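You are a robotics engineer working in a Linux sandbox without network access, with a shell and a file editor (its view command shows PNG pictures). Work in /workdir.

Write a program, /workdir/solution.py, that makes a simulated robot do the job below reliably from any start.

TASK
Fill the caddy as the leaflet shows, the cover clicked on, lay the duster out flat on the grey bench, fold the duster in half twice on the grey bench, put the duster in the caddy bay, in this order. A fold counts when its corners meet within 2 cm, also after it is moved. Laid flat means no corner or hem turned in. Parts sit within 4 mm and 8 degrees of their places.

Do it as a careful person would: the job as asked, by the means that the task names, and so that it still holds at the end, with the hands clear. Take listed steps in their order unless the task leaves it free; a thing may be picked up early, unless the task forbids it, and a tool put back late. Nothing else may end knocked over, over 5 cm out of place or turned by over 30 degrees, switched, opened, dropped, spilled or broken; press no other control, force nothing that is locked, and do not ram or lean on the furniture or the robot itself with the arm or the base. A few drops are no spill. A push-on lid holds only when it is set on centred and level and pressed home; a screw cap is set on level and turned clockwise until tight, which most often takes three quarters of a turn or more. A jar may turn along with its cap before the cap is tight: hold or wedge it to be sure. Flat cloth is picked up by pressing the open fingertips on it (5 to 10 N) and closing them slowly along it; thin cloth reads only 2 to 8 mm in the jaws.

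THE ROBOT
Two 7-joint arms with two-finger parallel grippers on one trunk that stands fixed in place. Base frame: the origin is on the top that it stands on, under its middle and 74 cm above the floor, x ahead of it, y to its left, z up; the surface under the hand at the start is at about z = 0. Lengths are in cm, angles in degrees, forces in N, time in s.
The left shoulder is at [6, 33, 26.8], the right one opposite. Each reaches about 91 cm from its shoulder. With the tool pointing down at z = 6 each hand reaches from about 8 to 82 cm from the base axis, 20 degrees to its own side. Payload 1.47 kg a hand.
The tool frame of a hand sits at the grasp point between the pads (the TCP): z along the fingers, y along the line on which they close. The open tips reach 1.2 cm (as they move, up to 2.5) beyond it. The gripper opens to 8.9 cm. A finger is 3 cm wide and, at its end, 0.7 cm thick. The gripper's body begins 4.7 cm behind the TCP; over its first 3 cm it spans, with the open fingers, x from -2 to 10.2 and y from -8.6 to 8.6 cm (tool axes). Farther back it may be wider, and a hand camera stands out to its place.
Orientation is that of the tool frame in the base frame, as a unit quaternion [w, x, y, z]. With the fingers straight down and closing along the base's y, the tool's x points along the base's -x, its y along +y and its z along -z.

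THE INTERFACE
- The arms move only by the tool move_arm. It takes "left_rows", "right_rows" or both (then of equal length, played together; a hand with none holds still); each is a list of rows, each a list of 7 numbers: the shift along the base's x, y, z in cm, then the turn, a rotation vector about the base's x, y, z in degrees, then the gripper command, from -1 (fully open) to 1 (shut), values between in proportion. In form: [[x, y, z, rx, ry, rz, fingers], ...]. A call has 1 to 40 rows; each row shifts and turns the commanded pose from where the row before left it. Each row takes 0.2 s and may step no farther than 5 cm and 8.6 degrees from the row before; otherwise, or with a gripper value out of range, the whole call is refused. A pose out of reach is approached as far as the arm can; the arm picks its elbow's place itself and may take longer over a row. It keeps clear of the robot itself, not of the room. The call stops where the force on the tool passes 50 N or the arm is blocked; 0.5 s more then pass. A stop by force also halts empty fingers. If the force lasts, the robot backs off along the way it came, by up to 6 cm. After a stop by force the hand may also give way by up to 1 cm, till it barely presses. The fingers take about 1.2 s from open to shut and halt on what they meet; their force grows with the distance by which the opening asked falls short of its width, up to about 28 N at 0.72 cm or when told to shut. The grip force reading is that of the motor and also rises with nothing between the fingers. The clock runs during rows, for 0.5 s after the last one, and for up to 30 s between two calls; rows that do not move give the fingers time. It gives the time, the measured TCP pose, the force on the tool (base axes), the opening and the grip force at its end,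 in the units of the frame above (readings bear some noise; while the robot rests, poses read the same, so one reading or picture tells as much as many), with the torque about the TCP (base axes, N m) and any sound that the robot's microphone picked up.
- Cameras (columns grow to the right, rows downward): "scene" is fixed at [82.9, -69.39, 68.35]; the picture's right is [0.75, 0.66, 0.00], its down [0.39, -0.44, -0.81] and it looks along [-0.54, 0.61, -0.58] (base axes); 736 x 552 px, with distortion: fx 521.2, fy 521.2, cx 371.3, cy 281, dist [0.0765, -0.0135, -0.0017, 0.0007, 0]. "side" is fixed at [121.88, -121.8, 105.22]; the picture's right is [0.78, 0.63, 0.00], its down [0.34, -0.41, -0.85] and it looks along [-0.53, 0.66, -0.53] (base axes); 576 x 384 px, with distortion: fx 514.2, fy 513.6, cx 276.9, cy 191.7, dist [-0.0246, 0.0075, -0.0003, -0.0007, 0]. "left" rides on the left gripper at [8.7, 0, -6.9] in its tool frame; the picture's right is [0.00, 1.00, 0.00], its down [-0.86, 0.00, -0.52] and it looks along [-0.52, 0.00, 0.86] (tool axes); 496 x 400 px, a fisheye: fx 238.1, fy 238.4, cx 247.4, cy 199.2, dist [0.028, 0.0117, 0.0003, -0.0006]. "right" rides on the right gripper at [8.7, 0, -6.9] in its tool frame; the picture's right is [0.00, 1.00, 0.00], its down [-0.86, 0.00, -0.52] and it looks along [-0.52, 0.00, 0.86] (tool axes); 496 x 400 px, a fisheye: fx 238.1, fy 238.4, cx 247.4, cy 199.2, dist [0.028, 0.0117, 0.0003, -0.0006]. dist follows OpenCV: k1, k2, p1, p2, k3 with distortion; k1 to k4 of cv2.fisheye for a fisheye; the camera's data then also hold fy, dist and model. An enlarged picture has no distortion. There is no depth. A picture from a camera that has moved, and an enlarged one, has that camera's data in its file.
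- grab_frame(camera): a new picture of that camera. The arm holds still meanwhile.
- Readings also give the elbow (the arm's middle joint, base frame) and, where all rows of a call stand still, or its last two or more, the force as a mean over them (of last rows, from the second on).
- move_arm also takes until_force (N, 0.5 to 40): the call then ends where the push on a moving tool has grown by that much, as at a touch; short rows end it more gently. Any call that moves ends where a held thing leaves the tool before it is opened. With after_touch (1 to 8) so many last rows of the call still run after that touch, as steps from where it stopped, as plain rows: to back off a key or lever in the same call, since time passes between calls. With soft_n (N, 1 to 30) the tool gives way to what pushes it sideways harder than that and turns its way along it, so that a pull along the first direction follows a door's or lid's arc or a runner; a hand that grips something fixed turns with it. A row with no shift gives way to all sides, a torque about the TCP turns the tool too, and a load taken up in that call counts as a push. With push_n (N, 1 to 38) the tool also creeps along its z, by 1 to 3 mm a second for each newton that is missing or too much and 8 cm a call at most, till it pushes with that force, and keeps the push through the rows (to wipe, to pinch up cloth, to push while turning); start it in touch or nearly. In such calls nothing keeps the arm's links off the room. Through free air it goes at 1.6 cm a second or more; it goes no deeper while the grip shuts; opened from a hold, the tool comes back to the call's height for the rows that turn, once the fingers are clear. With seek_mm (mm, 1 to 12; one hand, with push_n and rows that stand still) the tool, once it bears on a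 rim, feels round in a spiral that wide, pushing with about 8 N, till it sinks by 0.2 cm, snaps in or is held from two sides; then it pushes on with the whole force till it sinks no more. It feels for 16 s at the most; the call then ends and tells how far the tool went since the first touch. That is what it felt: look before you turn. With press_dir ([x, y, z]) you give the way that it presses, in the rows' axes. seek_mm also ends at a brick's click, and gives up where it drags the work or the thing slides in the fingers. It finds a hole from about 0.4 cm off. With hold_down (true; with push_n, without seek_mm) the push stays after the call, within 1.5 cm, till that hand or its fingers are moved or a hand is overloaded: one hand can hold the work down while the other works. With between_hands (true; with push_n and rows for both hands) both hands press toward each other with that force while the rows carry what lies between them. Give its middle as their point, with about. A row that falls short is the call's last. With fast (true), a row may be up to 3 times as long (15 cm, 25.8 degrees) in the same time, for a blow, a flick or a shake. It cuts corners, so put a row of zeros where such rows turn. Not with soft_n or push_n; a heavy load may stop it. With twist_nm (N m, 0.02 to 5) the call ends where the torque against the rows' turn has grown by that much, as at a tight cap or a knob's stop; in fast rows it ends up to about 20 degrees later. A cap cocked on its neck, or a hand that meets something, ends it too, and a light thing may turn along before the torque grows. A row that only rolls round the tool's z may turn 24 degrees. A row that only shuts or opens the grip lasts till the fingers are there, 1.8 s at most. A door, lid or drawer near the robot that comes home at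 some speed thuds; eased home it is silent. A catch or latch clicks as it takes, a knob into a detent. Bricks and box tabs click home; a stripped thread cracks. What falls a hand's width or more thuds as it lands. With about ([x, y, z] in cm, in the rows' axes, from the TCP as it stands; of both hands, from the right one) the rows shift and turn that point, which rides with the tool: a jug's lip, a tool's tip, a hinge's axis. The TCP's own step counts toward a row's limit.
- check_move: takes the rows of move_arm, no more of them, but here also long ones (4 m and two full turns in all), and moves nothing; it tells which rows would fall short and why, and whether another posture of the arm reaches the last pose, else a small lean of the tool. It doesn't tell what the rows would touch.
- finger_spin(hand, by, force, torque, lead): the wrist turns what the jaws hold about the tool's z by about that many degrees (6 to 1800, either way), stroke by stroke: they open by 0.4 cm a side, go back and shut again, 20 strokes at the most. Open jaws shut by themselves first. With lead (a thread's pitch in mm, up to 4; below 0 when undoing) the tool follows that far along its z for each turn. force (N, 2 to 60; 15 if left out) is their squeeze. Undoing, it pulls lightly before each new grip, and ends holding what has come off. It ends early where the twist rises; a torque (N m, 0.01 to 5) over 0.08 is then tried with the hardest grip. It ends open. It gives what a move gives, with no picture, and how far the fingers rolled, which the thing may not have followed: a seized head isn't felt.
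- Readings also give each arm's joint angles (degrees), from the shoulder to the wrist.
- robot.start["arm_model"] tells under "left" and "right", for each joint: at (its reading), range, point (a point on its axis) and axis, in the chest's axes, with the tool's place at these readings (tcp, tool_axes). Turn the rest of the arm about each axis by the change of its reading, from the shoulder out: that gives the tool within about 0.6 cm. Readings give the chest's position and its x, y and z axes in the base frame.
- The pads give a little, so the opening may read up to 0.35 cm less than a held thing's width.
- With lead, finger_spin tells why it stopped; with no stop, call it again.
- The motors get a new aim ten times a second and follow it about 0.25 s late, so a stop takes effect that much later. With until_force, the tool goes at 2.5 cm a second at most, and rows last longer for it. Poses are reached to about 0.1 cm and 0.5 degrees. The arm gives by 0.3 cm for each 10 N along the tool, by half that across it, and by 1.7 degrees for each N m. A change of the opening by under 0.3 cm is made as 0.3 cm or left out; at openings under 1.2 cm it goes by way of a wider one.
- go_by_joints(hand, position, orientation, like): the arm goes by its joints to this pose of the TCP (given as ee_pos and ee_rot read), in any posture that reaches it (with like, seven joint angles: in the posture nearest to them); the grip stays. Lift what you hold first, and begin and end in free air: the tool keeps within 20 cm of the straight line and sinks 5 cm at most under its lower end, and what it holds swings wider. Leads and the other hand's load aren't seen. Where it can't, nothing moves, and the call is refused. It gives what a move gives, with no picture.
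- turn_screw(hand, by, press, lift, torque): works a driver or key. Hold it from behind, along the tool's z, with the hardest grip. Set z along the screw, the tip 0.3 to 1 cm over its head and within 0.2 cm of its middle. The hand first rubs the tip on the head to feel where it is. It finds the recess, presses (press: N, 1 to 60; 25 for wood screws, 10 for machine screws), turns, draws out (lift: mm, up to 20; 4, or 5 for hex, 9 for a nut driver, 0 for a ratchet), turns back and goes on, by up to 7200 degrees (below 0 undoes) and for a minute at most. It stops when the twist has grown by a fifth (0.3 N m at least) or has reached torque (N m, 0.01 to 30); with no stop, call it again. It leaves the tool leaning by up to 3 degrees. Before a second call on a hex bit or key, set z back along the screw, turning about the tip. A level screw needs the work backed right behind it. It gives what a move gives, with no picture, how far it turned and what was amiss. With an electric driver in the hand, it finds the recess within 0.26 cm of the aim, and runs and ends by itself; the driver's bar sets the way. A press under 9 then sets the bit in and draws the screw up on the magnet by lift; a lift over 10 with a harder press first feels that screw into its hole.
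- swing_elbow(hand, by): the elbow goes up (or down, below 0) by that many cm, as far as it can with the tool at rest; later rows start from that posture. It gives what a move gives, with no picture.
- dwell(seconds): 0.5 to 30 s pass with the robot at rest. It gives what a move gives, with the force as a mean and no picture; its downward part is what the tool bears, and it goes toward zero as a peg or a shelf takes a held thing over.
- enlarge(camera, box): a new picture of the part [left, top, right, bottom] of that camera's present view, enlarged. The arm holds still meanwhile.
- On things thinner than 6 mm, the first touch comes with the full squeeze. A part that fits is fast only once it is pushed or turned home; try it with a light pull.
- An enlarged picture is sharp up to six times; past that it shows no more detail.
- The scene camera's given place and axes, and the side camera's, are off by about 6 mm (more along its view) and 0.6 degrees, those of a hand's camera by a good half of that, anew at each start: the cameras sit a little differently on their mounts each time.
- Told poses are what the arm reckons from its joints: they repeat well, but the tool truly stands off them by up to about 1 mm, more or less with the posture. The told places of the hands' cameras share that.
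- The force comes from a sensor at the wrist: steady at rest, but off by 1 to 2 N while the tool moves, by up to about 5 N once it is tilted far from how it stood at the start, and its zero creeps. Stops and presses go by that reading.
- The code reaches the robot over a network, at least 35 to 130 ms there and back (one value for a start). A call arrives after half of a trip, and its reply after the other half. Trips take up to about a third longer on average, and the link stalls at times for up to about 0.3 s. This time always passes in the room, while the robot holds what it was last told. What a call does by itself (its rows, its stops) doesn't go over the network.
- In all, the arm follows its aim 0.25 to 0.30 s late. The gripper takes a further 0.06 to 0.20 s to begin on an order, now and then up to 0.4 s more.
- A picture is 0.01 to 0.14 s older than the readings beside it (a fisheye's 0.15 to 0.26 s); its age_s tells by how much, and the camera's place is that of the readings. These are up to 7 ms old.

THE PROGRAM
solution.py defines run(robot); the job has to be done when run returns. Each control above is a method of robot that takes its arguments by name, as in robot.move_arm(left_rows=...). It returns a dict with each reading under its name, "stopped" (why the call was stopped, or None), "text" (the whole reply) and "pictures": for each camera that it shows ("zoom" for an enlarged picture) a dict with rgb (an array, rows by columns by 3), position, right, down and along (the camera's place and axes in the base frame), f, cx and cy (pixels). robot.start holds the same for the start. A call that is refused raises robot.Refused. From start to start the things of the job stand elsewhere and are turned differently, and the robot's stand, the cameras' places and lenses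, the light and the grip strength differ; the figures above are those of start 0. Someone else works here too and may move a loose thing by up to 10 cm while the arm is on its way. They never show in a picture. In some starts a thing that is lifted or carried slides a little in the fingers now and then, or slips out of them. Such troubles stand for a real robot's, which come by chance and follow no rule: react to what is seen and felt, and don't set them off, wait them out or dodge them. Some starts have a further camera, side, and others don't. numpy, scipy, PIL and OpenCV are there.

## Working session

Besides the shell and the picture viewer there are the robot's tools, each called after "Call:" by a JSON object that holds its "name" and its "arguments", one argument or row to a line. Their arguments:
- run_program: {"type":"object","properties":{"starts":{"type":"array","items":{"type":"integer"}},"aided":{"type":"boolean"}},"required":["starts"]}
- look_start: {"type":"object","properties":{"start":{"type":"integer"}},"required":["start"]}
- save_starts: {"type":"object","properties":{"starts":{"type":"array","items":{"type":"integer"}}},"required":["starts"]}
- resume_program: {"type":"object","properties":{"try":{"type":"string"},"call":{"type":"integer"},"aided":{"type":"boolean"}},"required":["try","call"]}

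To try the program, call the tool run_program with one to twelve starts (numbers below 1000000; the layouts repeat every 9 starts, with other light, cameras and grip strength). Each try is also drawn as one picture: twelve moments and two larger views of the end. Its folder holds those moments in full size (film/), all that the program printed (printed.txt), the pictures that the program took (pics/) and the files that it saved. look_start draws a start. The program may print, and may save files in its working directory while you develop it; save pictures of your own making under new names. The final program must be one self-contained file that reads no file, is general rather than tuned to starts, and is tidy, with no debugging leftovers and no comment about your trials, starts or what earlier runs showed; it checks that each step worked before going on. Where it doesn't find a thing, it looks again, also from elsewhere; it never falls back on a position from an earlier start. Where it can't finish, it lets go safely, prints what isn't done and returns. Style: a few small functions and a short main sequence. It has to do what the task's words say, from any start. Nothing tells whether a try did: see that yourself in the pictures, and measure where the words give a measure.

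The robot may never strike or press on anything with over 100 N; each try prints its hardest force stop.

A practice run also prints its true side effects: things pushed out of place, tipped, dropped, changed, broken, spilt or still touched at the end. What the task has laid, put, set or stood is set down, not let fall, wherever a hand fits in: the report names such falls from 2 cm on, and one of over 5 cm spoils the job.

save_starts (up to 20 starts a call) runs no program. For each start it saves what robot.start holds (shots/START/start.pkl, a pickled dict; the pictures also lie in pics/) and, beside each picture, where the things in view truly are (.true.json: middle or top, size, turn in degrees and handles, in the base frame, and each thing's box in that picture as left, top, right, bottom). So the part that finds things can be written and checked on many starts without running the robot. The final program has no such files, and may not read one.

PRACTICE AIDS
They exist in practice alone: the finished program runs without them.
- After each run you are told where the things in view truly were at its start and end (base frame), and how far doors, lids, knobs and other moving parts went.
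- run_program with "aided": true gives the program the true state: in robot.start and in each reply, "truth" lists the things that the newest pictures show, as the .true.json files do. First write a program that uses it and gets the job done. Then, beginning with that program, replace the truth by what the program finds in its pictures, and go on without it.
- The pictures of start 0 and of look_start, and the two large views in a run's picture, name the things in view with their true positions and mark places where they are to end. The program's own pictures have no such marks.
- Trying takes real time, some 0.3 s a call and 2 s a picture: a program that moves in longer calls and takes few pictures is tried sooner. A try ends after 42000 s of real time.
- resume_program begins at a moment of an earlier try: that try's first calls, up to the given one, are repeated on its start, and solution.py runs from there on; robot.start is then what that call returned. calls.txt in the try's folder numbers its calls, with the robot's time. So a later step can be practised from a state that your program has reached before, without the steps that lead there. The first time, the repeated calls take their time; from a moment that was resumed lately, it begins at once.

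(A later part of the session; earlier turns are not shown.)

```bash
cd /workdir && cat src/a_base.py src/b_arm.py src/z_main.py
```

```text
"""Fill the cleaning caddy, then spread, fold and stow the duster.

Lengths are in cm, angles in degrees and forces in N, all in the robot's base frame.
"""
from collections import namedtuple
from itertools import combinations, compress, islice, permutations, product

import cv2
import numpy as np
from scipy.ndimage import gaussian_filter, map_coordinates, minimum_filter1d
from scipy.spatial import ConvexHull
from scipy.spatial.transform import Rotation

HANDS = ('left', 'right')
UP = np.array([0., 0., 1.])
OPEN = 8.9
HOVER = 20.
AMPLE = 2.5
PARK = {'left': ((50, 48, 45), 90), 'right': ((16, -68, 48), 180)}
# Posts are upright cylinders that the arms keep clear of: x, y, radius, top.
MAST = [(0, 0, 6, 10), (5, 0, 4, 10), (-1, 0, 3.5, 30), (-5, 0, 5, 85)]


class Setback(Exception):
    """A step didn't work; the robot looks again and retries."""


# ---------------------------------------------------------------- geometry

def unit(v):
    return np.asarray(v, float) / np.linalg.norm(v, axis=-1, keepdims=True)


def heading(angle):
    return np.array([np.cos(np.radians(angle)), np.sin(np.radians(angle)), 0.])


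def bearing(v):
    return np.degrees(np.arctan2(v[1], v[0]))


def at_height(p, z):
    return np.array([p[0], p[1], z], float)


def turn(axis, angle):
    return cv2.Rodrigues(np.radians(angle) * np.asarray(axis, float))[0]


def lean(toward, angle):
    """The turn that tips an upright thing toward a heading."""
    return turn(heading(toward + 90), angle)


def down(yaw, tilt=0.):
    """Tool axes with the fingers down, the camera behind the heading and the wrist tipped along it."""
    return lean(yaw, tilt) @ turn(UP, yaw) @ np.diag([-1., 1., -1.])


def tip_length(width):
    """How far the fingertips reach beyond the TCP at an opening."""
    return np.sqrt(5.5 ** 2 - (width / 2 - .9) ** 2) - 3


def by_tips(tips, axes, width):
    """The waypoint (TCP, tool axes, opening) that puts the fingertips at a place."""
    return tips - tip_length(width) * axes[:, 2], axes, width


# ---------------------------------------------------------------- arms

class Arm:
    """Kinematics and rough shape of one arm, for many postures at once."""

    def __init__(self, model, chest):
        self.at = np.array(model['at'])
        self.range = np.array(model['range'])
        self.points = np.array(model['point']) + chest
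        self.axes = np.array([unit(axis) for axis in model['axis']])
        self.tcp = np.array(model['tcp']) + chest
        self.tool = Rotation.from_matrix(np.array(model['tool_axes']).T).as_matrix()
        self.shoulder = self.points[0]

    def forward(self, q):
        """The TCP, the tool's axes, and each joint's point and axis."""
        spin, shift = np.tile(np.eye(3), (len(q), 1, 1)), np.zeros((len(q), 3))
        points, axes = [], []
        for point, axis, angle in zip(self.points, self.axes, np.radians(q - self.at).T):
            points.append(spin @ point + shift)
            axes.append(spin @ axis)
            cross = np.cross(np.eye(3), axis)
            spin = spin @ (np.eye(3) + np.multiply.outer(np.sin(angle), cross)
                           + np.multiply.outer(1 - np.cos(angle), cross @ cross))
            shift = points[-1] - spin @ point
        return spin @ self.tcp + shift, spin @ self.tool, np.stack(points, 1), np.stack(axes, 1)

    def reach(self, q, p, axes, rounds=3, free=np.ones(7)):
        """The postures that least joint motion leads to, and by how much they miss."""
        for _ in range(rounds):
            tcp, tool, points, pivots = self.forward(q)
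            gain = np.concatenate([np.cross(pivots, tcp[:, None] - points) / 30, pivots], 2) * free[:, None]
            miss = np.c_[(p - tcp) / 30, np.cross(tool, axes, axis=1).sum(2) / 2]
            step = (gain @ np.linalg.solve(gain.swapaxes(1, 2) @ gain + 1e-3 * np.eye(6), miss[..., None]))[..., 0]
            q = q + np.degrees(step / np.maximum(1, 2 * np.abs(step).max(1, keepdims=True)))
        return q, 30 * np.linalg.norm(miss, axis=1)

    def upright(self, p, axes):
        """The postures with the elbow straight up that reach these poses."""
        q = np.tile([0., 0, 0, 125, 0, 55, 0], (len(p), 1))
        q[:, 0] = bearing((p - 20 * axes[:, :, 2] - self.shoulder).T) * self.axes[0, 2]
        roll = self.forward(q)[1].swapaxes(1, 2) @ axes
        q[:, 6] = bearing([roll[:, 0, 0] + roll[:, 1, 1], roll[:, 1, 0] - roll[:, 0, 1]])
        q[:, 6] *= np.sign(self.axes[6] @ self.tool[:, 2])
        q = self.reach(q, p, axes, 12, np.array([1, 1, 0, 1, 1, 1, 1]))[0]
        q[:, 6] = (q[:, 6] + 180) % 360 - 180
        return q

    def balls(self, q, width):
        """Balls (x, y, z, radius) that cover the fingers (the first four), the hand and the arm."""
        tcp, tool, points, axes = self.forward(q)
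        knuckle, back = np.interp(width, [0, 4, OPEN], [4.4, 6.1, 7.7]), np.interp(width, [0, 4, OPEN], [4.4, 5.1, 7])
        half = [(0, width / 2 + .2, tip_length(width) - 1.4, 1.4), (0, width / 2 + .8, -2.4, 1.5),
                (0, knuckle, -back, 1), (.4, 2.6, -7.4, 2.9), (0, 1.6, -12.5, 3.9)]
        hand = np.array([(x, side * y, z, r) for x, y, z, r in half for side in (1, -1)]
                        + [(-3.7, 0, -10, 2.6), (9.2, 0, -8.3, 1.9), (5.5, 0, -10.7, 1.2), (0, 0, -18, 4.3),
                           (0, 0, -24.7, 5)])
        wrist, elbow = points[:, 5], points[:, 3]
        back = axes[:, 4] * np.sign(((elbow - wrist) * axes[:, 4]).sum(1, keepdims=True))
        links = [wrist + k * back for k in (0, 10, 20, 30)] + [elbow, (points[:, 2] + self.shoulder) / 2]
        links += [points[:, 0] + k * axes[:, 1] for k in (-8, 8)] + [points[:, 0] - k * UP for k in (0, 10, 20)]
        centres = np.concatenate([tcp[:, None] + hand[:, :3] @ tool.swapaxes(1, 2), np.stack(links, 1)], 1)
        return centres, np.r_[hand[:, 3], 6.5, 6, 6, 7, 7.5, 8, 7, 7, 9, 8.8, 9]

    def ease(self, q):
        """How far (in cm, roughly) a posture is from a joint's end, a stretched arm or an elbow far behind."""
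        elbow = self.forward(q)[2][:, 3]
        slack = np.minimum(q - self.range[:, 0], self.range[:, 1] - q).min(1)
        behind = np.max([(elbow - self.shoulder) @ heading(np.copysign(way, self.shoulder[1])) for way in (130, 155, 180)], 0)
        return np.min([(slack - 5) / 4, (q[:, 3] - 38) / 8, (np.abs(q[:, 5]) - 8) / 4, (13.5 - behind) / 2,
                       (elbow[:, 2] - 30) / 2], 0)


def between(start, end, share):
    """Waypoints part of the way from start to end."""
    swing = Rotation.from_matrix(end[1] @ start[1].swapaxes(-1, -2)).as_rotvec()
    return (start[0] + share * (end[0] - start[0]), Rotation.from_rotvec(share * swing).as_matrix() @ start[1],
            start[2] + share * (end[2] - start[2]))


def steps_needed(start, end, length, angle):
    swing = Rotation.from_matrix(end[1] @ start[1].swapaxes(-1, -2)).magnitude()
    shift = np.linalg.norm(end[0] - start[0], axis=-1)
    return int(np.ceil(max(np.max(shift) / length, np.degrees(np.max(swing)) / angle, 1)))


def gap(one, other):
    """The least distance between two sets of balls."""
    (a, ra), (b, rb) = one, other
    square = (a ** 2).sum(-1)[..., None] + (b ** 2).sum(-1)[..., None, :] - 2 * a @ b.swapaxes(-1, -2)
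    return (np.sqrt(np.maximum(square, 0)) - ra[:, None] - rb).min((-1, -2))


def post_gap(balls, posts):
    centres, radii = balls
    posts = np.array(posts, float)
    aside = np.linalg.norm(centres[:, :, None, :2] - posts[:, :2], axis=3) - posts[:, 2]
    above = centres[:, :, None, 2] - posts[:, 3]
    return (np.hypot(np.maximum(aside, 0), np.maximum(above, 0)) - radii[:, None]).min((1, 2))


class Rig:
    """Plans and makes the arms' moves. A stroke gives each hand that takes part a list of waypoints."""

    def __init__(self, robot):
        self.robot, self.now = robot, robot.start
        chest = np.array(robot.start['chest position'])
        self.arms = {h: Arm(robot.start['arm_model'][h], chest) for h in HANDS}
        self.asked = {h: self.width(h) for h in HANDS}
        self.rest = {h: (np.array(p, float), down(yaw), OPEN) for h, (p, yaw) in PARK.items()}
        self.posts, self.sounds = {}, ''
        self.chance, self.whim = np.random.default_rng(0), 0

    def width(self, hand):
        return self.now[hand + '_grip_width']

    def pose(self, hand):
        axes = Rotation.from_quat(np.roll(self.now[hand + '_ee_rot'], -1)).as_matrix()
        return np.array(self.now[hand + '_ee_pos']), axes, self.asked[hand]

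    def posture(self, hand, waypoint):
        return self.arms[hand].upright(waypoint[0][None], waypoint[1][None])

    def sweep(self, paths, ignore=()):
        """Steps through many paths for each hand, all with the same openings.

        Yields the balls of both arms, and the room that each moving one has on its own.
        """
        paths = {h: [(np.array([path[k][0] for path in many]), np.array([path[k][1] for path in many]), way[2])
                     for k, way in enumerate(many[0])] for h, many in paths.items()}
        posts = sum((group for name, group in self.posts.items() if name not in ignore), MAST)
        q = {h: self.arms[h].upright(*path[0][:2]) for h, path in paths.items()}
        balls, room = {h: self.arms[h].balls(self.posture(h, self.rest[h]), OPEN) for h in HANDS}, {}
        for k in range(len(next(iter(paths.values())))):
            legs = {h: (path[max(k - 1, 0)], path[k]) for h, path in paths.items()}
            count = max(steps_needed(*leg, 5, 20) for leg in legs.values())
            for share in np.arange(1, count + 1) / count:
                for h, leg in legs.items():
                    p, axes, width = between(*leg, share)
                    q[h], miss = self.arms[h].reach(q[h], p, axes)
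                    balls[h] = centres, radii = self.arms[h].balls(q[h], width)
                    own = gap((centres[:, :15], radii[:15]), (centres[:, -6:], radii[-6:]))
                    room[h] = np.min([self.arms[h].ease(q[h]), np.where(miss > .3, -miss, np.inf), own,
                                      post_gap(balls[h], posts) - .3, 2 * ((centres[..., 2] - radii)[:, 4:-3].min(1) - 1)], 0)
                yield balls['left'], balls['right'], room

    def margins(self, strokes, ignore=()):
        """The least room that each stroke leaves."""
        steps = self.sweep({h: [stroke[h] for stroke in strokes] for h in strokes[0]}, ignore)
        return np.min([np.min([gap(left, right), *room.values()], 0) for left, right, room in steps], 0)

    def choose(self, options, ignore=()):
        """Of (cost, stroke, ...) options, the one that best weighs its cost against the room it leaves, if any is safe.

        The whim blurs the costs, so that a retry goes about it in another way.
        """
        best, top, groups = None, -np.inf, {}
        options = sorted(((cost + self.whim * self.chance.random(), *rest) for cost, *rest in options), key=lambda o: o[0])
        for k, option in enumerate(options):
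            kind = str([(h, [way[2] for way in path]) for h, path in option[1].items()])
            groups.setdefault((k // 200, kind), []).append(option)
        for group in groups.values():
            if AMPLE - group[0][0] > top:
                room = self.margins([option[1] for option in group], ignore)
                worth = np.where(room > 0, np.minimum(room, AMPLE) - [option[0] for option in group], -np.inf)
                if worth.max() > top:
                    best, top = group[worth.argmax()], worth.max()
        return best

    def pairs(self, paths):
        """The best (cost, stroke) options for both hands that can be made of each hand's (cost, path) options."""
        fit = {}
        for hand, options in paths.items():
            room = self.margins([{hand: path} for _, path in options]) if options else np.zeros(0)
            fit[hand] = sorted(compress(options, room > 0), key=lambda option: option[0])[:50]
            if not fit[hand]:
                return []
        steps = self.sweep({hand: [path for _, path in options] for hand, options in fit.items()})
        least = np.min([np.minimum(gap((left[0][:, None], left[1]), right), np.minimum.outer(room['left'], room['right']))
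                        for left, right, room in steps], 0).ravel()
        options = [(left[0] + right[0], {'left': left[1], 'right': right[1]}) for left, right in product(*map(fit.get, HANDS))]
        order = np.argsort([cost for cost, _ in options] - np.minimum(least, AMPLE))
        return [options[k] for k in order if least[k] > 0][:40]

    def follow(self, stroke, pace=3., **how):
        """Moves through the waypoints in straight lines, pace cm to a row. Tells why it stopped, if it did."""
        last, rows = {h: self.pose(h) for h in stroke}, {h: [] for h in stroke}
        for ways in zip(*stroke.values()):
            count = max(steps_needed(last[h], way, pace, min(8, 4 * pace)) for h, way in zip(stroke, ways))
            for h, (p, axes, width) in zip(stroke, ways):
                swing = Rotation.from_matrix(axes @ last[h][1].T).as_rotvec(degrees=True)
                rows[h] += [[*(p - last[h][0]) / count, *swing / count, w]
                            for w in np.linspace(last[h][2], width, count + 1)[1:]]
                last[h] = p, axes, width
        return self.play(rows, **how)

    def play(self, rows, **how):
        """Plays rows of shift, turn and opening."""
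        for first in range(0, len(next(iter(rows.values()))), 40):
            part = {h: np.array(rows[h][first:first + 40], float) for h in rows}
            self.asked.update({h: part[h][-1, 6] for h in part})
            self.now = self.robot.move_arm(**{h + '_rows': np.c_[r[:, :6], np.clip(1 - 2 * r[:, 6] / OPEN, -1, 1)].tolist()
                                              for h, r in part.items()}, **how)
            self.sounds += self.now.get('heard', '')
            if self.now['stopped'] or 'out of reach' in self.now['text']:
                return self.now['stopped'] or 'out of reach'
        return None

    def move(self, stroke, pace=3., least=-1, **how):
        """Follows a stroke to its end, or to a touch if asked. What the fingers hold is lost at an opening under least."""
        for ways in zip(*stroke.values()):
            for _ in range(3):
                stopped = self.follow({hand: [way] for hand, way in zip(stroke, ways)}, pace, **how)
                if min(map(self.width, stroke)) < least:
                    raise Setback('it slipped out of the fingers')
                if 'left the tool' not in str(stopped):
                    break
            if stopped and not how:
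                raise Setback(stopped)

    def grip(self, hands, width):
        return self.play({h: [[0, 0, 0, 0, 0, 0, width]] for h in hands})

    def rise(self):
        """Lifts each hand that is still low."""
        poses = {h: self.pose(h) for h in HANDS}
        low = {h: [(at_height(p, HOVER), axes, width)] for h, (p, axes, width) in poses.items() if p[2] < HOVER - 3}
        if low:
            self.follow(low)

    def let_go(self):
        """Sets down whatever the hands hold, and lifts them."""
        held = {h: self.pose(h) for h in HANDS if self.asked[h] == 0 and self.width(h) > .25}
        if held:
            self.follow({h: [(at_height(p, 3), axes, 0)] for h, (p, axes, _) in held.items()}, .5, until_force=4)
            self.grip(held, min(OPEN, max(map(self.width, held)) + 2.5))
        self.rise()

    def jump(self, hand, waypoint):
        """Takes an empty hand by its joints to a waypoint, ending with the elbow up."""
        start, end = np.array(self.now[hand + '_joint angles']), self.posture(hand, waypoint)[0]
        if np.abs(end - start).max() < 8 and np.linalg.norm(self.pose(hand)[0] - waypoint[0]) < .3:
            return
        postures = np.linspace(start, end, 2 + int(abs(end[0] - start[0]) / 65))[1:]
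        places, tools = self.arms[hand].forward(postures)[:2]
        places[-1], tools[-1] = waypoint[:2]
        for p, axes, like in zip(places, tools, postures):
            quaternion = np.roll(Rotation.from_matrix(axes).as_quat(), 1)
            self.now = self.robot.go_by_joints(hand=hand, position=p.tolist(), orientation=quaternion.tolist(),
                                               like=like.tolist())
            if self.now['stopped']:
                raise Setback(self.now['stopped'])

    def begin(self, stroke):
        """Brings the hands to a stroke's first waypoints and parks the one that has no part in it."""
        self.rise()
        if len(stroke) == 2:
            self.jump('left', self.rest['left'])
        for hand in sorted(HANDS[::-1], key=lambda h: h in stroke):
            self.jump(hand, stroke[hand][0] if hand in stroke else self.rest[hand])
        for hand, path in stroke.items():
            if abs(self.asked[hand] - path[0][2]) > .2:
                self.grip([hand], path[0][2])

    def take_up(self, options, ignore=()):
        """Chooses a stroke and begins it, passing over those whose start the robot refuses."""
        options = list(options)
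        for _ in range(5):
            option = self.choose(options, ignore)
            if option is None:
                raise Setback('no safe way for the arms')
            try:
                self.begin(option[1])
                return option
            except self.robot.Refused:
                hand, path = next(iter(option[1].items()))
                options = [o for o in options if hand not in o[1] or np.abs(o[1][hand][0][1] - path[0][1]).max() > .3]
        raise Setback('the robot finds no way to the start')


# ---------------------------------------------------------------- the job

def persist(rig, what, tries, step, *arguments):
    """Repeats a step till it tells that it is done, letting go after each setback."""
    rig.whim = 0
    for _ in range(tries):
        try:
            if step(*arguments):
                return True
            rig.whim = 0
        except (Setback, rig.robot.Refused) as setback:
            print(f'Setback ({what}): {setback}')
            rig.whim += 1
            rig.let_go()
    print(f'Not done: {what}')
    return False


def fill_caddy(rig, eyes):
    return (persist(rig, 'finding the caddy and the board', 4, eyes.survey)
            and all(persist(rig, f'placing the {name}', 8, stow, rig, eyes, name) for name in PARTS))


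def run(robot):
    rig = Rig(robot)
    eyes = Eyes(rig)
    if fill_caddy(rig, eyes):
        persist(rig, 'folding and stowing the duster', 20, tend_duster, rig, eyes, [])
```

```bash
cd /workdir && cat src/g_duster.py
```

```text
# ---------------------------------------------------------------- seeing the duster

SIDE = 29.6
PITCH = .25


def evenly(points):
    """Points PITCH cm apart round a closed line."""
    points = np.vstack([points, points[:1]])
    marks = np.r_[0, np.cumsum(np.linalg.norm(np.diff(points, axis=0), axis=1))]
    return np.stack([np.interp(np.arange(0, marks[-1], PITCH), marks, values) for values in points.T], 1)


def trace(views, around, radius):
    """The outline, on the bench, of the largest yellow patch that the views agree on."""
    across = np.arange(-radius, radius, radius / 250)
    grid = np.stack(np.meshgrid(around[0] + across, around[1] + across, [.3]), -1)[:, :, 0]
    cuts = []
    for view in views:
        ray = view.local(grid)
        above_fingers = ray[..., 1] < .16 * ray[..., 2]
        cuts.append(np.where(above_fingers, view.read('yellow', view.project(grid)), np.nan))
    mask = (np.fmin.reduce(cuts) > .5) & (np.isfinite(cuts).sum(0) > 1)
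    lines = cv2.findContours(mask.astype(np.uint8), cv2.RETR_EXTERNAL, cv2.CHAIN_APPROX_NONE)[0]
    line = max(lines, key=cv2.contourArea, default=[])
    if len(line) * radius / 250 < SIDE:
        return None
    return evenly(gaussian_filter(grid[line[::-1, 0, 1], line[::-1, 0, 0]] * (1, 1, 0), (1, 0), mode='wrap'))


def middle(outline):
    return (outline.min(0) + outline.max(0)) / 2


def see_duster(eyes):
    """The duster's outline, counter-clockwise, and the views. It is looked for where it was last, then all over."""
    for place in [eyes.duster, eyes.duster, (30, 0, 0), (35, 30, 0), (30, -30, 0)]:
        for _ in range(3):
            views = eyes.look(np.array(place), 52, 3, distance=48)
            outline = trace(views, place, 30)
            if outline is None:
                break
            seen_whole = np.linalg.norm(outline - place, axis=1).max() < 25
            place = eyes.duster = middle(outline)
            if seen_whole:
                return outline, views
    raise Setback('the duster is not to be found')


def box_of(outline, along):
    """The corners of the quadrangle that an outline follows, and how far it strays from it.

    They run counter-clockwise; the side from the first to the second is the one that faces along the direction.
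    """
    corners = np.c_[cv2.boxPoints(cv2.minAreaRect(outline[:, :2].astype(np.float32))), np.zeros(4)]
    corners = np.roll(corners, -np.argmax(unit(corners + np.roll(corners, -1, 0) - 2 * corners.mean(0)) @ along), 0)
    for band in (2, 1):
        sides = []
        for start, end in zip(corners, np.roll(corners, -1, 0)):
            way = unit(end - start)
            share, off = (outline - start) @ way / np.linalg.norm(end - start), (outline - start) @ np.cross(way, UP)
            near = outline[(np.abs(share - .5) < .45) & (np.abs(off) < band), :2]
            if len(near) < 10:
                return corners, np.inf
            dx, dy, x, y = cv2.fitLine(near, cv2.DIST_HUBER, .2, .01, .01)[:, 0]
            sides.append(np.cross((x, y, 1), (x + dx, y + dy, 1)))
        corners = np.cross(np.roll(sides, 1, 0), sides)
        corners = corners / corners[:, 2:] * (1, 1, 0)
    apart = np.linalg.norm(evenly(corners)[:, None] - outline, axis=2)
    return corners, max(apart.min(0).max(), apart.min(1).max())


def creasing(views, corners):
    """How strongly dark lines, as of a hem that is turned back, show on top of the twice folded duster."""
    shares = np.linspace(0, 1, 150)[:, None]
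    grid = np.linspace(corners[0] + shares * (corners[1] - corners[0]), corners[3] + shares * (corners[2] - corners[3]), 150)
    strengths = []
    for view in views:
        columns, rows = view.project(grid + 2.5 * UP).T
        shade = map_coordinates(np.log(view.rgb[..., :2].sum(2)), [rows, columns], order=1, mode='nearest')
        strengths.append(np.percentile((gaussian_filter(shade, 3.5) - gaussian_filter(shade, 1))[25:-25, 25:-25], 99.5))
    return np.median(strengths)


def tips_of(outline):
    """The outline's pointed places: how like a corner each is, where it is, and the ways that its edges run."""
    def edges_at(length):
        return [unit(np.roll(outline, k * int(length / PITCH), 0) - outline) for k in (-1, 1)]

    def angles(length):
        ahead, behind = edges_at(length)
        return np.degrees(np.arctan2(np.cross(ahead, behind)[:, 2], (ahead * behind).sum(1))) % 360

    sharp, wide, ways = angles(1), angles(3), edges_at(4.5)
    blend = (sharp + wide) / 2
    for k in np.nonzero((blend == minimum_filter1d(blend, int(5 / PITCH), mode='wrap')) & (blend < 145))[0]:
        yield -(abs(sharp[k] - 95) + abs(wide[k] - 90)) / 40, outline[k], [way[k] for way in ways]


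def lanes(eyes):
    """The best free squares between the things on the bench: cost, middle and direction away from the robot."""
    rims, found = {}, []
    for name, piece in (('caddy', SHAPES['caddy'][0]), ('board', SHAPES['board'][1])):
        p, axes = eyes.poses[name]
        rims[name] = evenly(p + piece.points[[0, 2, 6, 4]] @ axes.T)[::4] * (1, 1, 0)
    feet = [(*arm.shoulder[:2], 7) for arm in eyes.rig.arms.values()] + [post[:3] for post in MAST]
    rims['robot'] = np.array([(x, y, 0) + r * heading(a) for x, y, r in feet for a in range(0, 360, 30)])
    bench = ConvexHull(np.vstack(list(rims.values()))[:, :2]).equations
    middles = np.array(list(product(range(15, 60), range(-30, 31), [0.])))
    for yaw in bearing(eyes.poses['caddy'][1][:, 0]) + np.arange(0, 360, 7.5):
        if heading(yaw)[0] < .45:
            continue
        axes = turn(UP, yaw)
        room = {name: np.abs((rim - middles[:, None]) @ axes).max(2).min(1) - SIDE / 2 for name, rim in rims.items()}
        over = (middles[:, :2] @ bench[:, :2].T + bench[:, 2] + np.abs(bench[:, :2] @ axes[:2]).sum(1) * SIDE / 2).max(1)
        cost = np.maximum(over - 3, 0) + sum(weight * np.maximum(wish - room[name], 0) for name, wish, weight in (
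            ('board', 1, 3), ('caddy', 1.5, 3), ('caddy', 6, .1), ('robot', 16, .3)))
        found.append((cost.min(), middles[cost.argmin()], heading(yaw)))
    return sorted(found, key=lambda lane: lane[0])[:6]
```

```bash
cd /workdir && cat src/c_sight.py src/d_things.py src/e_eyes.py
```

```text
# ---------------------------------------------------------------- pictures

# Hue, its spread and the least strength of each colour, after balancing on the grey bench.
COLOURS = {'red': (0, 11, .33), 'orange': (20, 8.5, .35), 'wood': (33, 7, .18), 'yellow': (46, 9, .3),
           'green': (148, 26, .04), 'teal': (179, 13, .23), 'blue': (203, 12, .27)}


class View:
    """A hand camera's picture. The fix is that camera's shift and turn on its mount."""

    def __init__(self, picture, hand, fix):
        self.picture, self.hand, self.fix = picture, hand, fix
        self.origin = np.array(picture['position'])
        self.axes = np.array([picture['right'], picture['down'], picture['along']])
        rgb = cv2.GaussianBlur(picture['rgb'].astype(np.float32), (0, 0), .8) + 4
        grey = rgb[(rgb.min(2) > .7 * rgb.max(2)) & (rgb.max(2) > 40)]
        if len(grey):
            rgb /= np.median(grey / grey.mean(1, keepdims=True), axis=0)
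        self.rgb, self.maps = rgb, {}

    def local(self, points):
        return ((points - self.origin) @ self.axes.T - self.fix[:3]) @ turn(self.fix[3:], 1)

    def project(self, points):
        ray, picture = self.local(points), self.picture
        scale = 1 / np.maximum(ray[..., 2], 1e-3)
        if picture.get('model') == 'fisheye':
            aside = np.hypot(ray[..., 0], ray[..., 1]) + 1e-9
            angle = np.arctan2(aside, ray[..., 2])
            scale = angle * np.polyval([*picture['dist'][::-1], 1], angle ** 2) / aside
        focus = picture['f'], picture.get('fy', picture['f'])
        return ray[..., :2] * scale[..., None] * focus + (picture['cx'], picture['cy'])

    def likeness(self, colour):
        """A picture that is higher by about 1 where it has this colour."""
        if colour not in self.maps:
            red, green, blue = np.moveaxis(self.rgb, 2, 0)
            if colour == 'white':
                self.maps[colour] = 3.5 * np.log(self.rgb.min(2)) - np.clip(11 * np.log(green / red), 0, 1)
            elif colour == 'dark':
                self.maps[colour] = np.clip(1.6 * np.log(np.median(green) / self.rgb.max(2)) - .8, 0, 1)
            elif colour == 'felt':
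                self.maps[colour] = -2.2 * np.log(self.rgb.max(2)) - 2 * self.likeness('red')
            else:
                hue, spread, strength = COLOURS[colour]
                tint = (red - (green + blue) / 2 + .866j * (green - blue)) / self.rgb.max(2) / np.exp(1j * np.radians(hue))
                self.maps[colour] = (np.clip(tint.real / strength - .5, 0, 1)
                                     * np.clip(2.5 - 2 * np.abs(np.angle(tint, deg=True)) / spread, 0, 1))
        return self.maps[colour]

    def read(self, colour, pixels):
        """The likeness at these pixels, NaN outside the picture."""
        return map_coordinates(self.likeness(colour), [pixels[..., 1], pixels[..., 0]], order=1, cval=np.nan)


class Piece:
    """A convex solid of one colour, in the frame of the thing that it belongs to."""

    def __init__(self, colour, points):
        self.colour, self.points, self.hull = colour, np.array(points), ConvexHull(points)
        self.middle = self.points.mean(0)

    def outline(self, eye):
        """Evenly spaced points on the outline that the eye sees, and its outward normals."""
        front = self.hull.equations @ [*eye, 1] > 0
        facet, corner = np.nonzero(front[:, None] & ~front[self.hull.neighbors])
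        start, end = (self.points[self.hull.simplices[facet, corner - k]] for k in (1, 2))
        normals = np.cross(end - start, start - eye)
        lengths = np.linalg.norm(normals, axis=1) / np.linalg.norm(start - eye, axis=1)
        normals = unit(normals * np.sign((normals * (start - self.middle)).sum(1, keepdims=True)))
        marks = np.r_[0, np.cumsum(lengths)]
        count = int(12 * np.sqrt(marks[-1]))
        share, edge = np.modf(np.interp((np.arange(count) + .5) * marks[-1] / count, marks, np.arange(len(marks))))
        edge = edge.astype(int)
        return start[edge] + share[:, None] * (end - start)[edge], normals[edge]

    def met(self, eye, points):
        """How far along the ray to each point it enters this piece (1 at the point, inf if never)."""
        near, far = self.hull.equations @ [*eye, 1], np.c_[points, np.ones(len(points))] @ self.hull.equations.T
        share = near / (near - far + 1e-12)
        enter, leave = np.where(near > far, share, -np.inf).max(1), np.where(near > far, np.inf, share).min(1)
        return np.where(enter < leave, enter, np.inf)


def barrel(colour, *rings, x=0, y=0):
    return Piece(colour, [radius * heading(a) + (x, y, z) for radius, z in rings for a in range(0, 360, 15)])


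def block(colour, length, width, low, high, x=0, y=0):
    return Piece(colour, list(product((x - length / 2, x + length / 2), (y - width / 2, y + width / 2), (low, high))))


def edges(view, pieces, pose, span):
    """Looks across a thing's outline, span cm each way, for the edges in the picture.

    Gives the outline's points and normals, the edges' offsets from them, and how clear the edges are.
    """
    p, axes = pose
    eye, found = (view.origin - p) @ axes, []
    step = max(.025, .6 * np.linalg.norm(eye) / view.picture['f'], span / 25)
    count = int(np.ceil(span / step))
    offsets = step * np.arange(-count - 3, count + 4)
    for piece in pieces:
        points, normals = piece.outline(eye)
        seen = np.ones(len(points), bool)
        for other in pieces:
            if other is not piece:
                seen &= other.met(eye, points + .15 * normals) > (9 if other.colour == piece.colour else .985)
        points, normals = p + points[seen] @ axes.T, normals[seen] @ axes.T
        line = view.read(piece.colour, view.project(points[:, None] + offsets[:, None] * normals[:, None]))
        drop = sum(weight * (line[:, 3 - k:-3 - k] - line[:, 3 + k:][:, :2 * count + 1])
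                   for k, weight in ((1, .25), (2, .45), (3, .3)))
        best = np.argmax(np.nan_to_num(drop) * (1 - .4 * (offsets[3:-3] / offsets[-4]) ** 2), 1)
        found.append(np.c_[points, normals, offsets[3:-3][best], np.clip(drop[np.arange(len(best)), best], 0, 1)])
    found = np.concatenate(found)
    found = found[np.isfinite(found[:, 7])]
    return found[:, :3], found[:, 3:6], found[:, 6], found[:, 7]


def fit(views, pieces, pose, loose, spans, fixes=()):
    """Moves a pose, and the cameras' fixes if given, till the outlines lie on the pictures' edges.

    loose tells how freely it may shift along and turn about x, y and z. Gives the pose and a score up to 1.
    """
    p, axes = pose
    slack = np.r_[loose, [.3, .3, .3, .35, .35, .35] * len(fixes)]
    moved = np.r_[np.zeros(6), np.ravel(fixes)]
    for span in spans:
        rows, gaps, weights = [], [], []
        centre = p + axes @ pieces[0].middle
        for view in views:
            points, normals, offsets, clear = edges(view, pieces, (p, axes), span)
            levers = np.radians(np.cross(points - centre, normals))
            camera = -np.c_[normals @ view.axes.T, np.radians(np.cross(points - view.origin, normals)) @ view.axes.T]
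            rows.append(np.hstack([normals, levers] + [camera * (fix is view.fix) for fix in fixes]))
            gaps.append(offsets)
            weights.append(clear ** 2)
        rows, gaps, weights = map(np.concatenate, (rows, gaps, weights))
        change, noise = np.zeros(len(slack)), .05 + span / 4
        for _ in range(5):
            trust = weights / (noise ** 2 + (gaps - rows @ change) ** 2) / 5
            change = np.linalg.solve((rows.T * trust) @ rows + np.diag(slack ** -2.), (rows.T * trust) @ gaps - moved / slack ** 2)
        moved += change
        axes = turn(change[3:6], 1) @ axes
        p = centre + change[:3] - axes @ pieces[0].middle
        for k, fix in enumerate(fixes, 1):
            fix[:] = moved[6 * k:6 * k + 6]
    clear = np.concatenate([edges(view, pieces, (p, axes), spans[-1] / 2)[3] for view in views])
    return (p, axes), clear.sum() / max(len(clear), 20)


def spots(views, piece, around, radius, heights):
    """The places where two views agree on a patch of a piece's colour and size, each with its long direction."""
    size = np.median(np.ptp(piece.points, axis=0)) / 2
    step = np.clip(size / 2.5, .3, 1.5)
    across = np.arange(-radius, radius, step)
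    grid = np.stack(np.meshgrid(around[0] + across, around[1] + across, heights, indexing='ij'), -1)
    cuts = np.array([view.read(piece.colour, view.project(grid)) for view in views])
    seen = np.isfinite(cuts)
    cuts = np.where(seen, cuts, np.median(cuts[seen]) if seen.any() else 0)
    inner, outer = (gaussian_filter(cuts, (0, k * size / step, k * size / step, 0)) for k in (.5, 1.3))
    votes, shared = np.sort((inner - outer) * seen, 0)[-2], np.sort(cuts, 0)[-2]
    while votes.max() > .08:
        best = np.unravel_index(votes.argmax(), votes.shape)
        away = grid - grid[best]
        distance = np.linalg.norm(away, axis=3)
        patch = away[(distance < np.ptp(piece.points, axis=0).max() * .8) & (shared > shared[best] - .5)]
        yield grid[best], bearing(np.linalg.eigh(np.cov(patch[:, :2].T, bias=True))[1][:, 1])
        votes[distance < 2.5 * size] = 0

# ---------------------------------------------------------------- things

def marker(colour):
    """The cap, and as much of the barrel as shows above a socket."""
    return [barrel(colour, (.68, 7.4), (.68, 11.1), (.5, 11.25)), barrel('white', (.66, 3.4), (.66, 7.4))]


# Each thing stands on its frame's origin, and is looked for by its first piece.
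SHAPES = {
    'caddy': [block('teal', 28.05, 20.05, 0, .6), block('teal', 20.1, 20.1, 0, 2.55, x=4.05),
              barrel('teal', (2.42, .6), (2.42, 3.9), x=-10, y=6.85),
              barrel('orange', (1.1, .6), (1.1, 4.05), x=-8, y=1.2)],
    'board': [block('wood', 8.4, 2.9, .9, 3.75, x=4.3, y=5), block('green', 20, 20, .2, .9)],
    'bottle': [barrel('blue', (1.87, 0), (1.87, 8.25), (1.3, 8.55)), barrel('white', (1.1, 8.55), (1.1, 9.8), (.67, 11.4))],
    'cover': [barrel('white', (1.45, 3.3), (1.45, 3.35))],
    'black marker': marker('dark'),
    'orange marker': marker('orange'),
    'eraser': [block('red', 6.9, 3.55, .7, 3.15), block('felt', 6.9, 3.5, 0, .7)],
}
# The ways in which a thing can lie besides upright, as turns about its x and y.
TUMBLES = {'bottle': [(0, 90)], 'black marker': [(0, 90)], 'orange marker': [(0, 90)],
           'eraser': [(90, 0), (180, 0), (0, 90)]}
# The score from which a fit counts.
SURE = {'caddy': .55, 'board': .45, 'bottle': .5, 'cover': .82, 'black marker': .53, 'orange marker': .53, 'eraser': .47}
FLAT = (3, 3, .01, .01, .01, 20)
LEVEL = (2, 2, 2, .01, .01, 20)
FREE = (2, 2, 2, 20, 20, 20)


def find(views, name, around, radius):
    """The pose of a thing that best fits the views, and its score."""
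    pieces, best = SHAPES[name], (None, 0)
    spans = np.geomspace(max(np.ptp(piece.points) for piece in pieces) / 4 + .3, .2, 7)
    fixed = name in ('caddy', 'board')
    heights = pieces[0].middle[2:] if fixed else np.arange(.7, 13)
    for place, long_way in islice(spots(views, pieces[0], around, radius, heights), 12 if pieces[0].colour == 'dark' else 5):
        for tumble, yaw, loose in product([(0, 0)] + TUMBLES.get(name, []), (long_way, long_way + 180),
                                          [FLAT] if fixed else [LEVEL, FREE]):
            axes = turn(UP, yaw) @ turn((*tumble, 0), 1)
            pose, score = fit(views, pieces, (place - axes @ pieces[0].middle, axes), loose, spans)
            if min((pose[0] + piece.points @ pose[1].T)[:, 2].min() for piece in pieces) < -.7:
                continue
            if score - .04 * (loose is FREE) > best[1]:
                best = pose, score - .04 * (loose is FREE)
    return best


def posts_of(name, pose):
    """Posts that cover a thing."""
    for piece in SHAPES[name]:
        points = pose[0] + piece.points @ pose[1].T
        ways = np.linalg.eigh(np.cov(points[:, :2].T))[1]
        radius, length = np.ptp(points[:, :2] @ ways, axis=0) / 2
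        if points[:, 2].max() > 1:
            for along in np.linspace(radius - length, length - radius, round(2 * length / radius - 1)):
                yield *points.mean(0)[:2] + along * ways[:, 1], radius, points[:, 2].max()


class Eyes:
    """Looks with the hands' cameras, and keeps the poses of the things found."""

    def __init__(self, rig):
        self.rig, self.poses, self.looks = rig, {}, 0
        self.duster, self.trailed = np.array([30., 0, 0]), np.zeros(3)
        self.fix = {h: np.zeros(6) for h in HANDS}
        self.first = {h: (rig.pose(h), self.shoot(h)) for h in HANDS}

    def shoot(self, hand, target=None, span=None):
        """The hand camera's whole view, or an enlarged one of span cm round a target."""
        if span is None:
            return View(self.rig.robot.grab_frame(camera=hand)['pictures'][hand], hand, self.fix[hand])
        (then, first), now = self.first[hand], self.rig.pose(hand)
        point, size = then[0] + then[1] @ now[1].T @ (target - now[0]), np.array(first.rgb.shape[1::-1])
        half = min(first.picture['f'] * np.arctan(span / 2 / np.linalg.norm(point - first.origin)), size[1] / 2 - 10)
        middle = np.clip(first.project(point), half, size - 1 - half)
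        box = np.r_[middle - half, middle + half].astype(int).tolist()
        return View(self.rig.robot.enlarge(camera=hand, box=box)['pictures']['zoom'], hand, self.fix[hand])

    def look(self, target, span=None, count=2, hands=HANDS, distance=38):
        """Views of a place from different sides, and from others at each call."""
        views, taken, self.looks = [], [], self.looks + 1
        for _ in range(count):
            options = []
            for hand, yaw, tilt in product(hands, range(0, 360, 30), (-10, 10, 30)):
                axes = down(yaw, tilt)
                p = target - axes @ ((8.7, 0, -6.9) + distance * np.array([-.33, 0, .945]))
                cost = (sum(3 * max(0, heading(yaw) @ heading(other) + .5) for other in taken) + (tilt + 10) / 30
                        + heading(yaw) @ heading(137 * self.looks) / 3)
                if p[0] > 12 and abs(p[1]) < 55:
                    options.append((cost, {hand: [(p, axes, OPEN)]}, hand, yaw))
            _, _, hand, yaw = self.rig.take_up(options)
            taken.append(yaw)
            views.append(self.shoot(hand, target, span))
        return views

    def note(self, name, pose):
        self.poses[name], self.rig.posts[name] = pose, list(posts_of(name, pose))

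    def survey(self):
        """Finds the caddy and the board, and from the caddy's outline how the cameras sit on the hands."""
        views = [view for hand, y in zip(HANDS, (20, -20))
                 for view in self.look(np.array([33, y, 0]), hands=[hand], distance=50)]
        for name in ('caddy', 'board'):
            pose, score = find(views, name, (35, 0), 65)
            if score < SURE[name] / 4:
                raise Setback(f'the {name} is not in sight')
            self.note(name, pose)
        pose = self.poses['caddy']
        views = [view for hand in HANDS for view in self.look(pose[0], 42, 3, [hand])]
        pose, score = fit(views, SHAPES['caddy'], pose, FLAT, [1.5, 1, .6, .3, .2, .15], list(self.fix.values()))
        if score < SURE['caddy']:
            raise Setback('the caddy is not clear to see')
        self.note('caddy', pose)
        self.search('board', [], [self.poses['board'][0]])
        return True

    def spot(self, names, place):
        """Looks round a place, notes those of the things that lie there, and tells which they are."""
        views = self.look(at_height(place, 3), 36)
        fits = {name: find(views, name, place, 17) for name in names}
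        found = [name for name in names if fits[name][1] > SURE[name]]
        for name in found:
            self.note(name, fits[name][0])
        return found

    def search(self, name, others, places):
        """Looks for a thing at likely places, then all over the bench."""
        grid = sorted(product((18, 38, 58), range(-40, 41, 20)), key=lambda p: np.hypot(*(p - places[0][:2])))
        for place in places * 2 + grid:
            try:
                if name in self.spot([name, *others], place):
                    return
            except (Setback, self.rig.robot.Refused):
                continue
        raise Setback(f'the {name} is not to be found')

    def review_caddy(self):
        """Looks at the caddy's seats and notes where it now stands. Gives the views."""
        pose = self.poses['caddy']
        views = self.look(pose[0] + pose[1] @ (-8, 0, 4), 38)
        pose, score = fit(views, SHAPES['caddy'], pose, FLAT, [3, 2, 1, .6, .3, .2, .15])
        if score > SURE['caddy']:
            self.note('caddy', pose)
        else:
            self.search('caddy', [], [pose[0]])
        return views

    def confirm(self, hand, name):
        """Checks from where the hand is that a thing has stayed in its place."""
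        pieces, (p, axes) = SHAPES[name], self.poses[name]
        view = self.shoot(hand, p + axes @ pieces[0].middle, 12 + np.ptp(pieces[0].points))
        pose, score = fit([view], pieces, (p, axes), FLAT, [1, .6, .3, .2])
        if score < .3 or np.linalg.norm(pose[0] - p) > .65:
            raise Setback(f'the {name} has moved')
```

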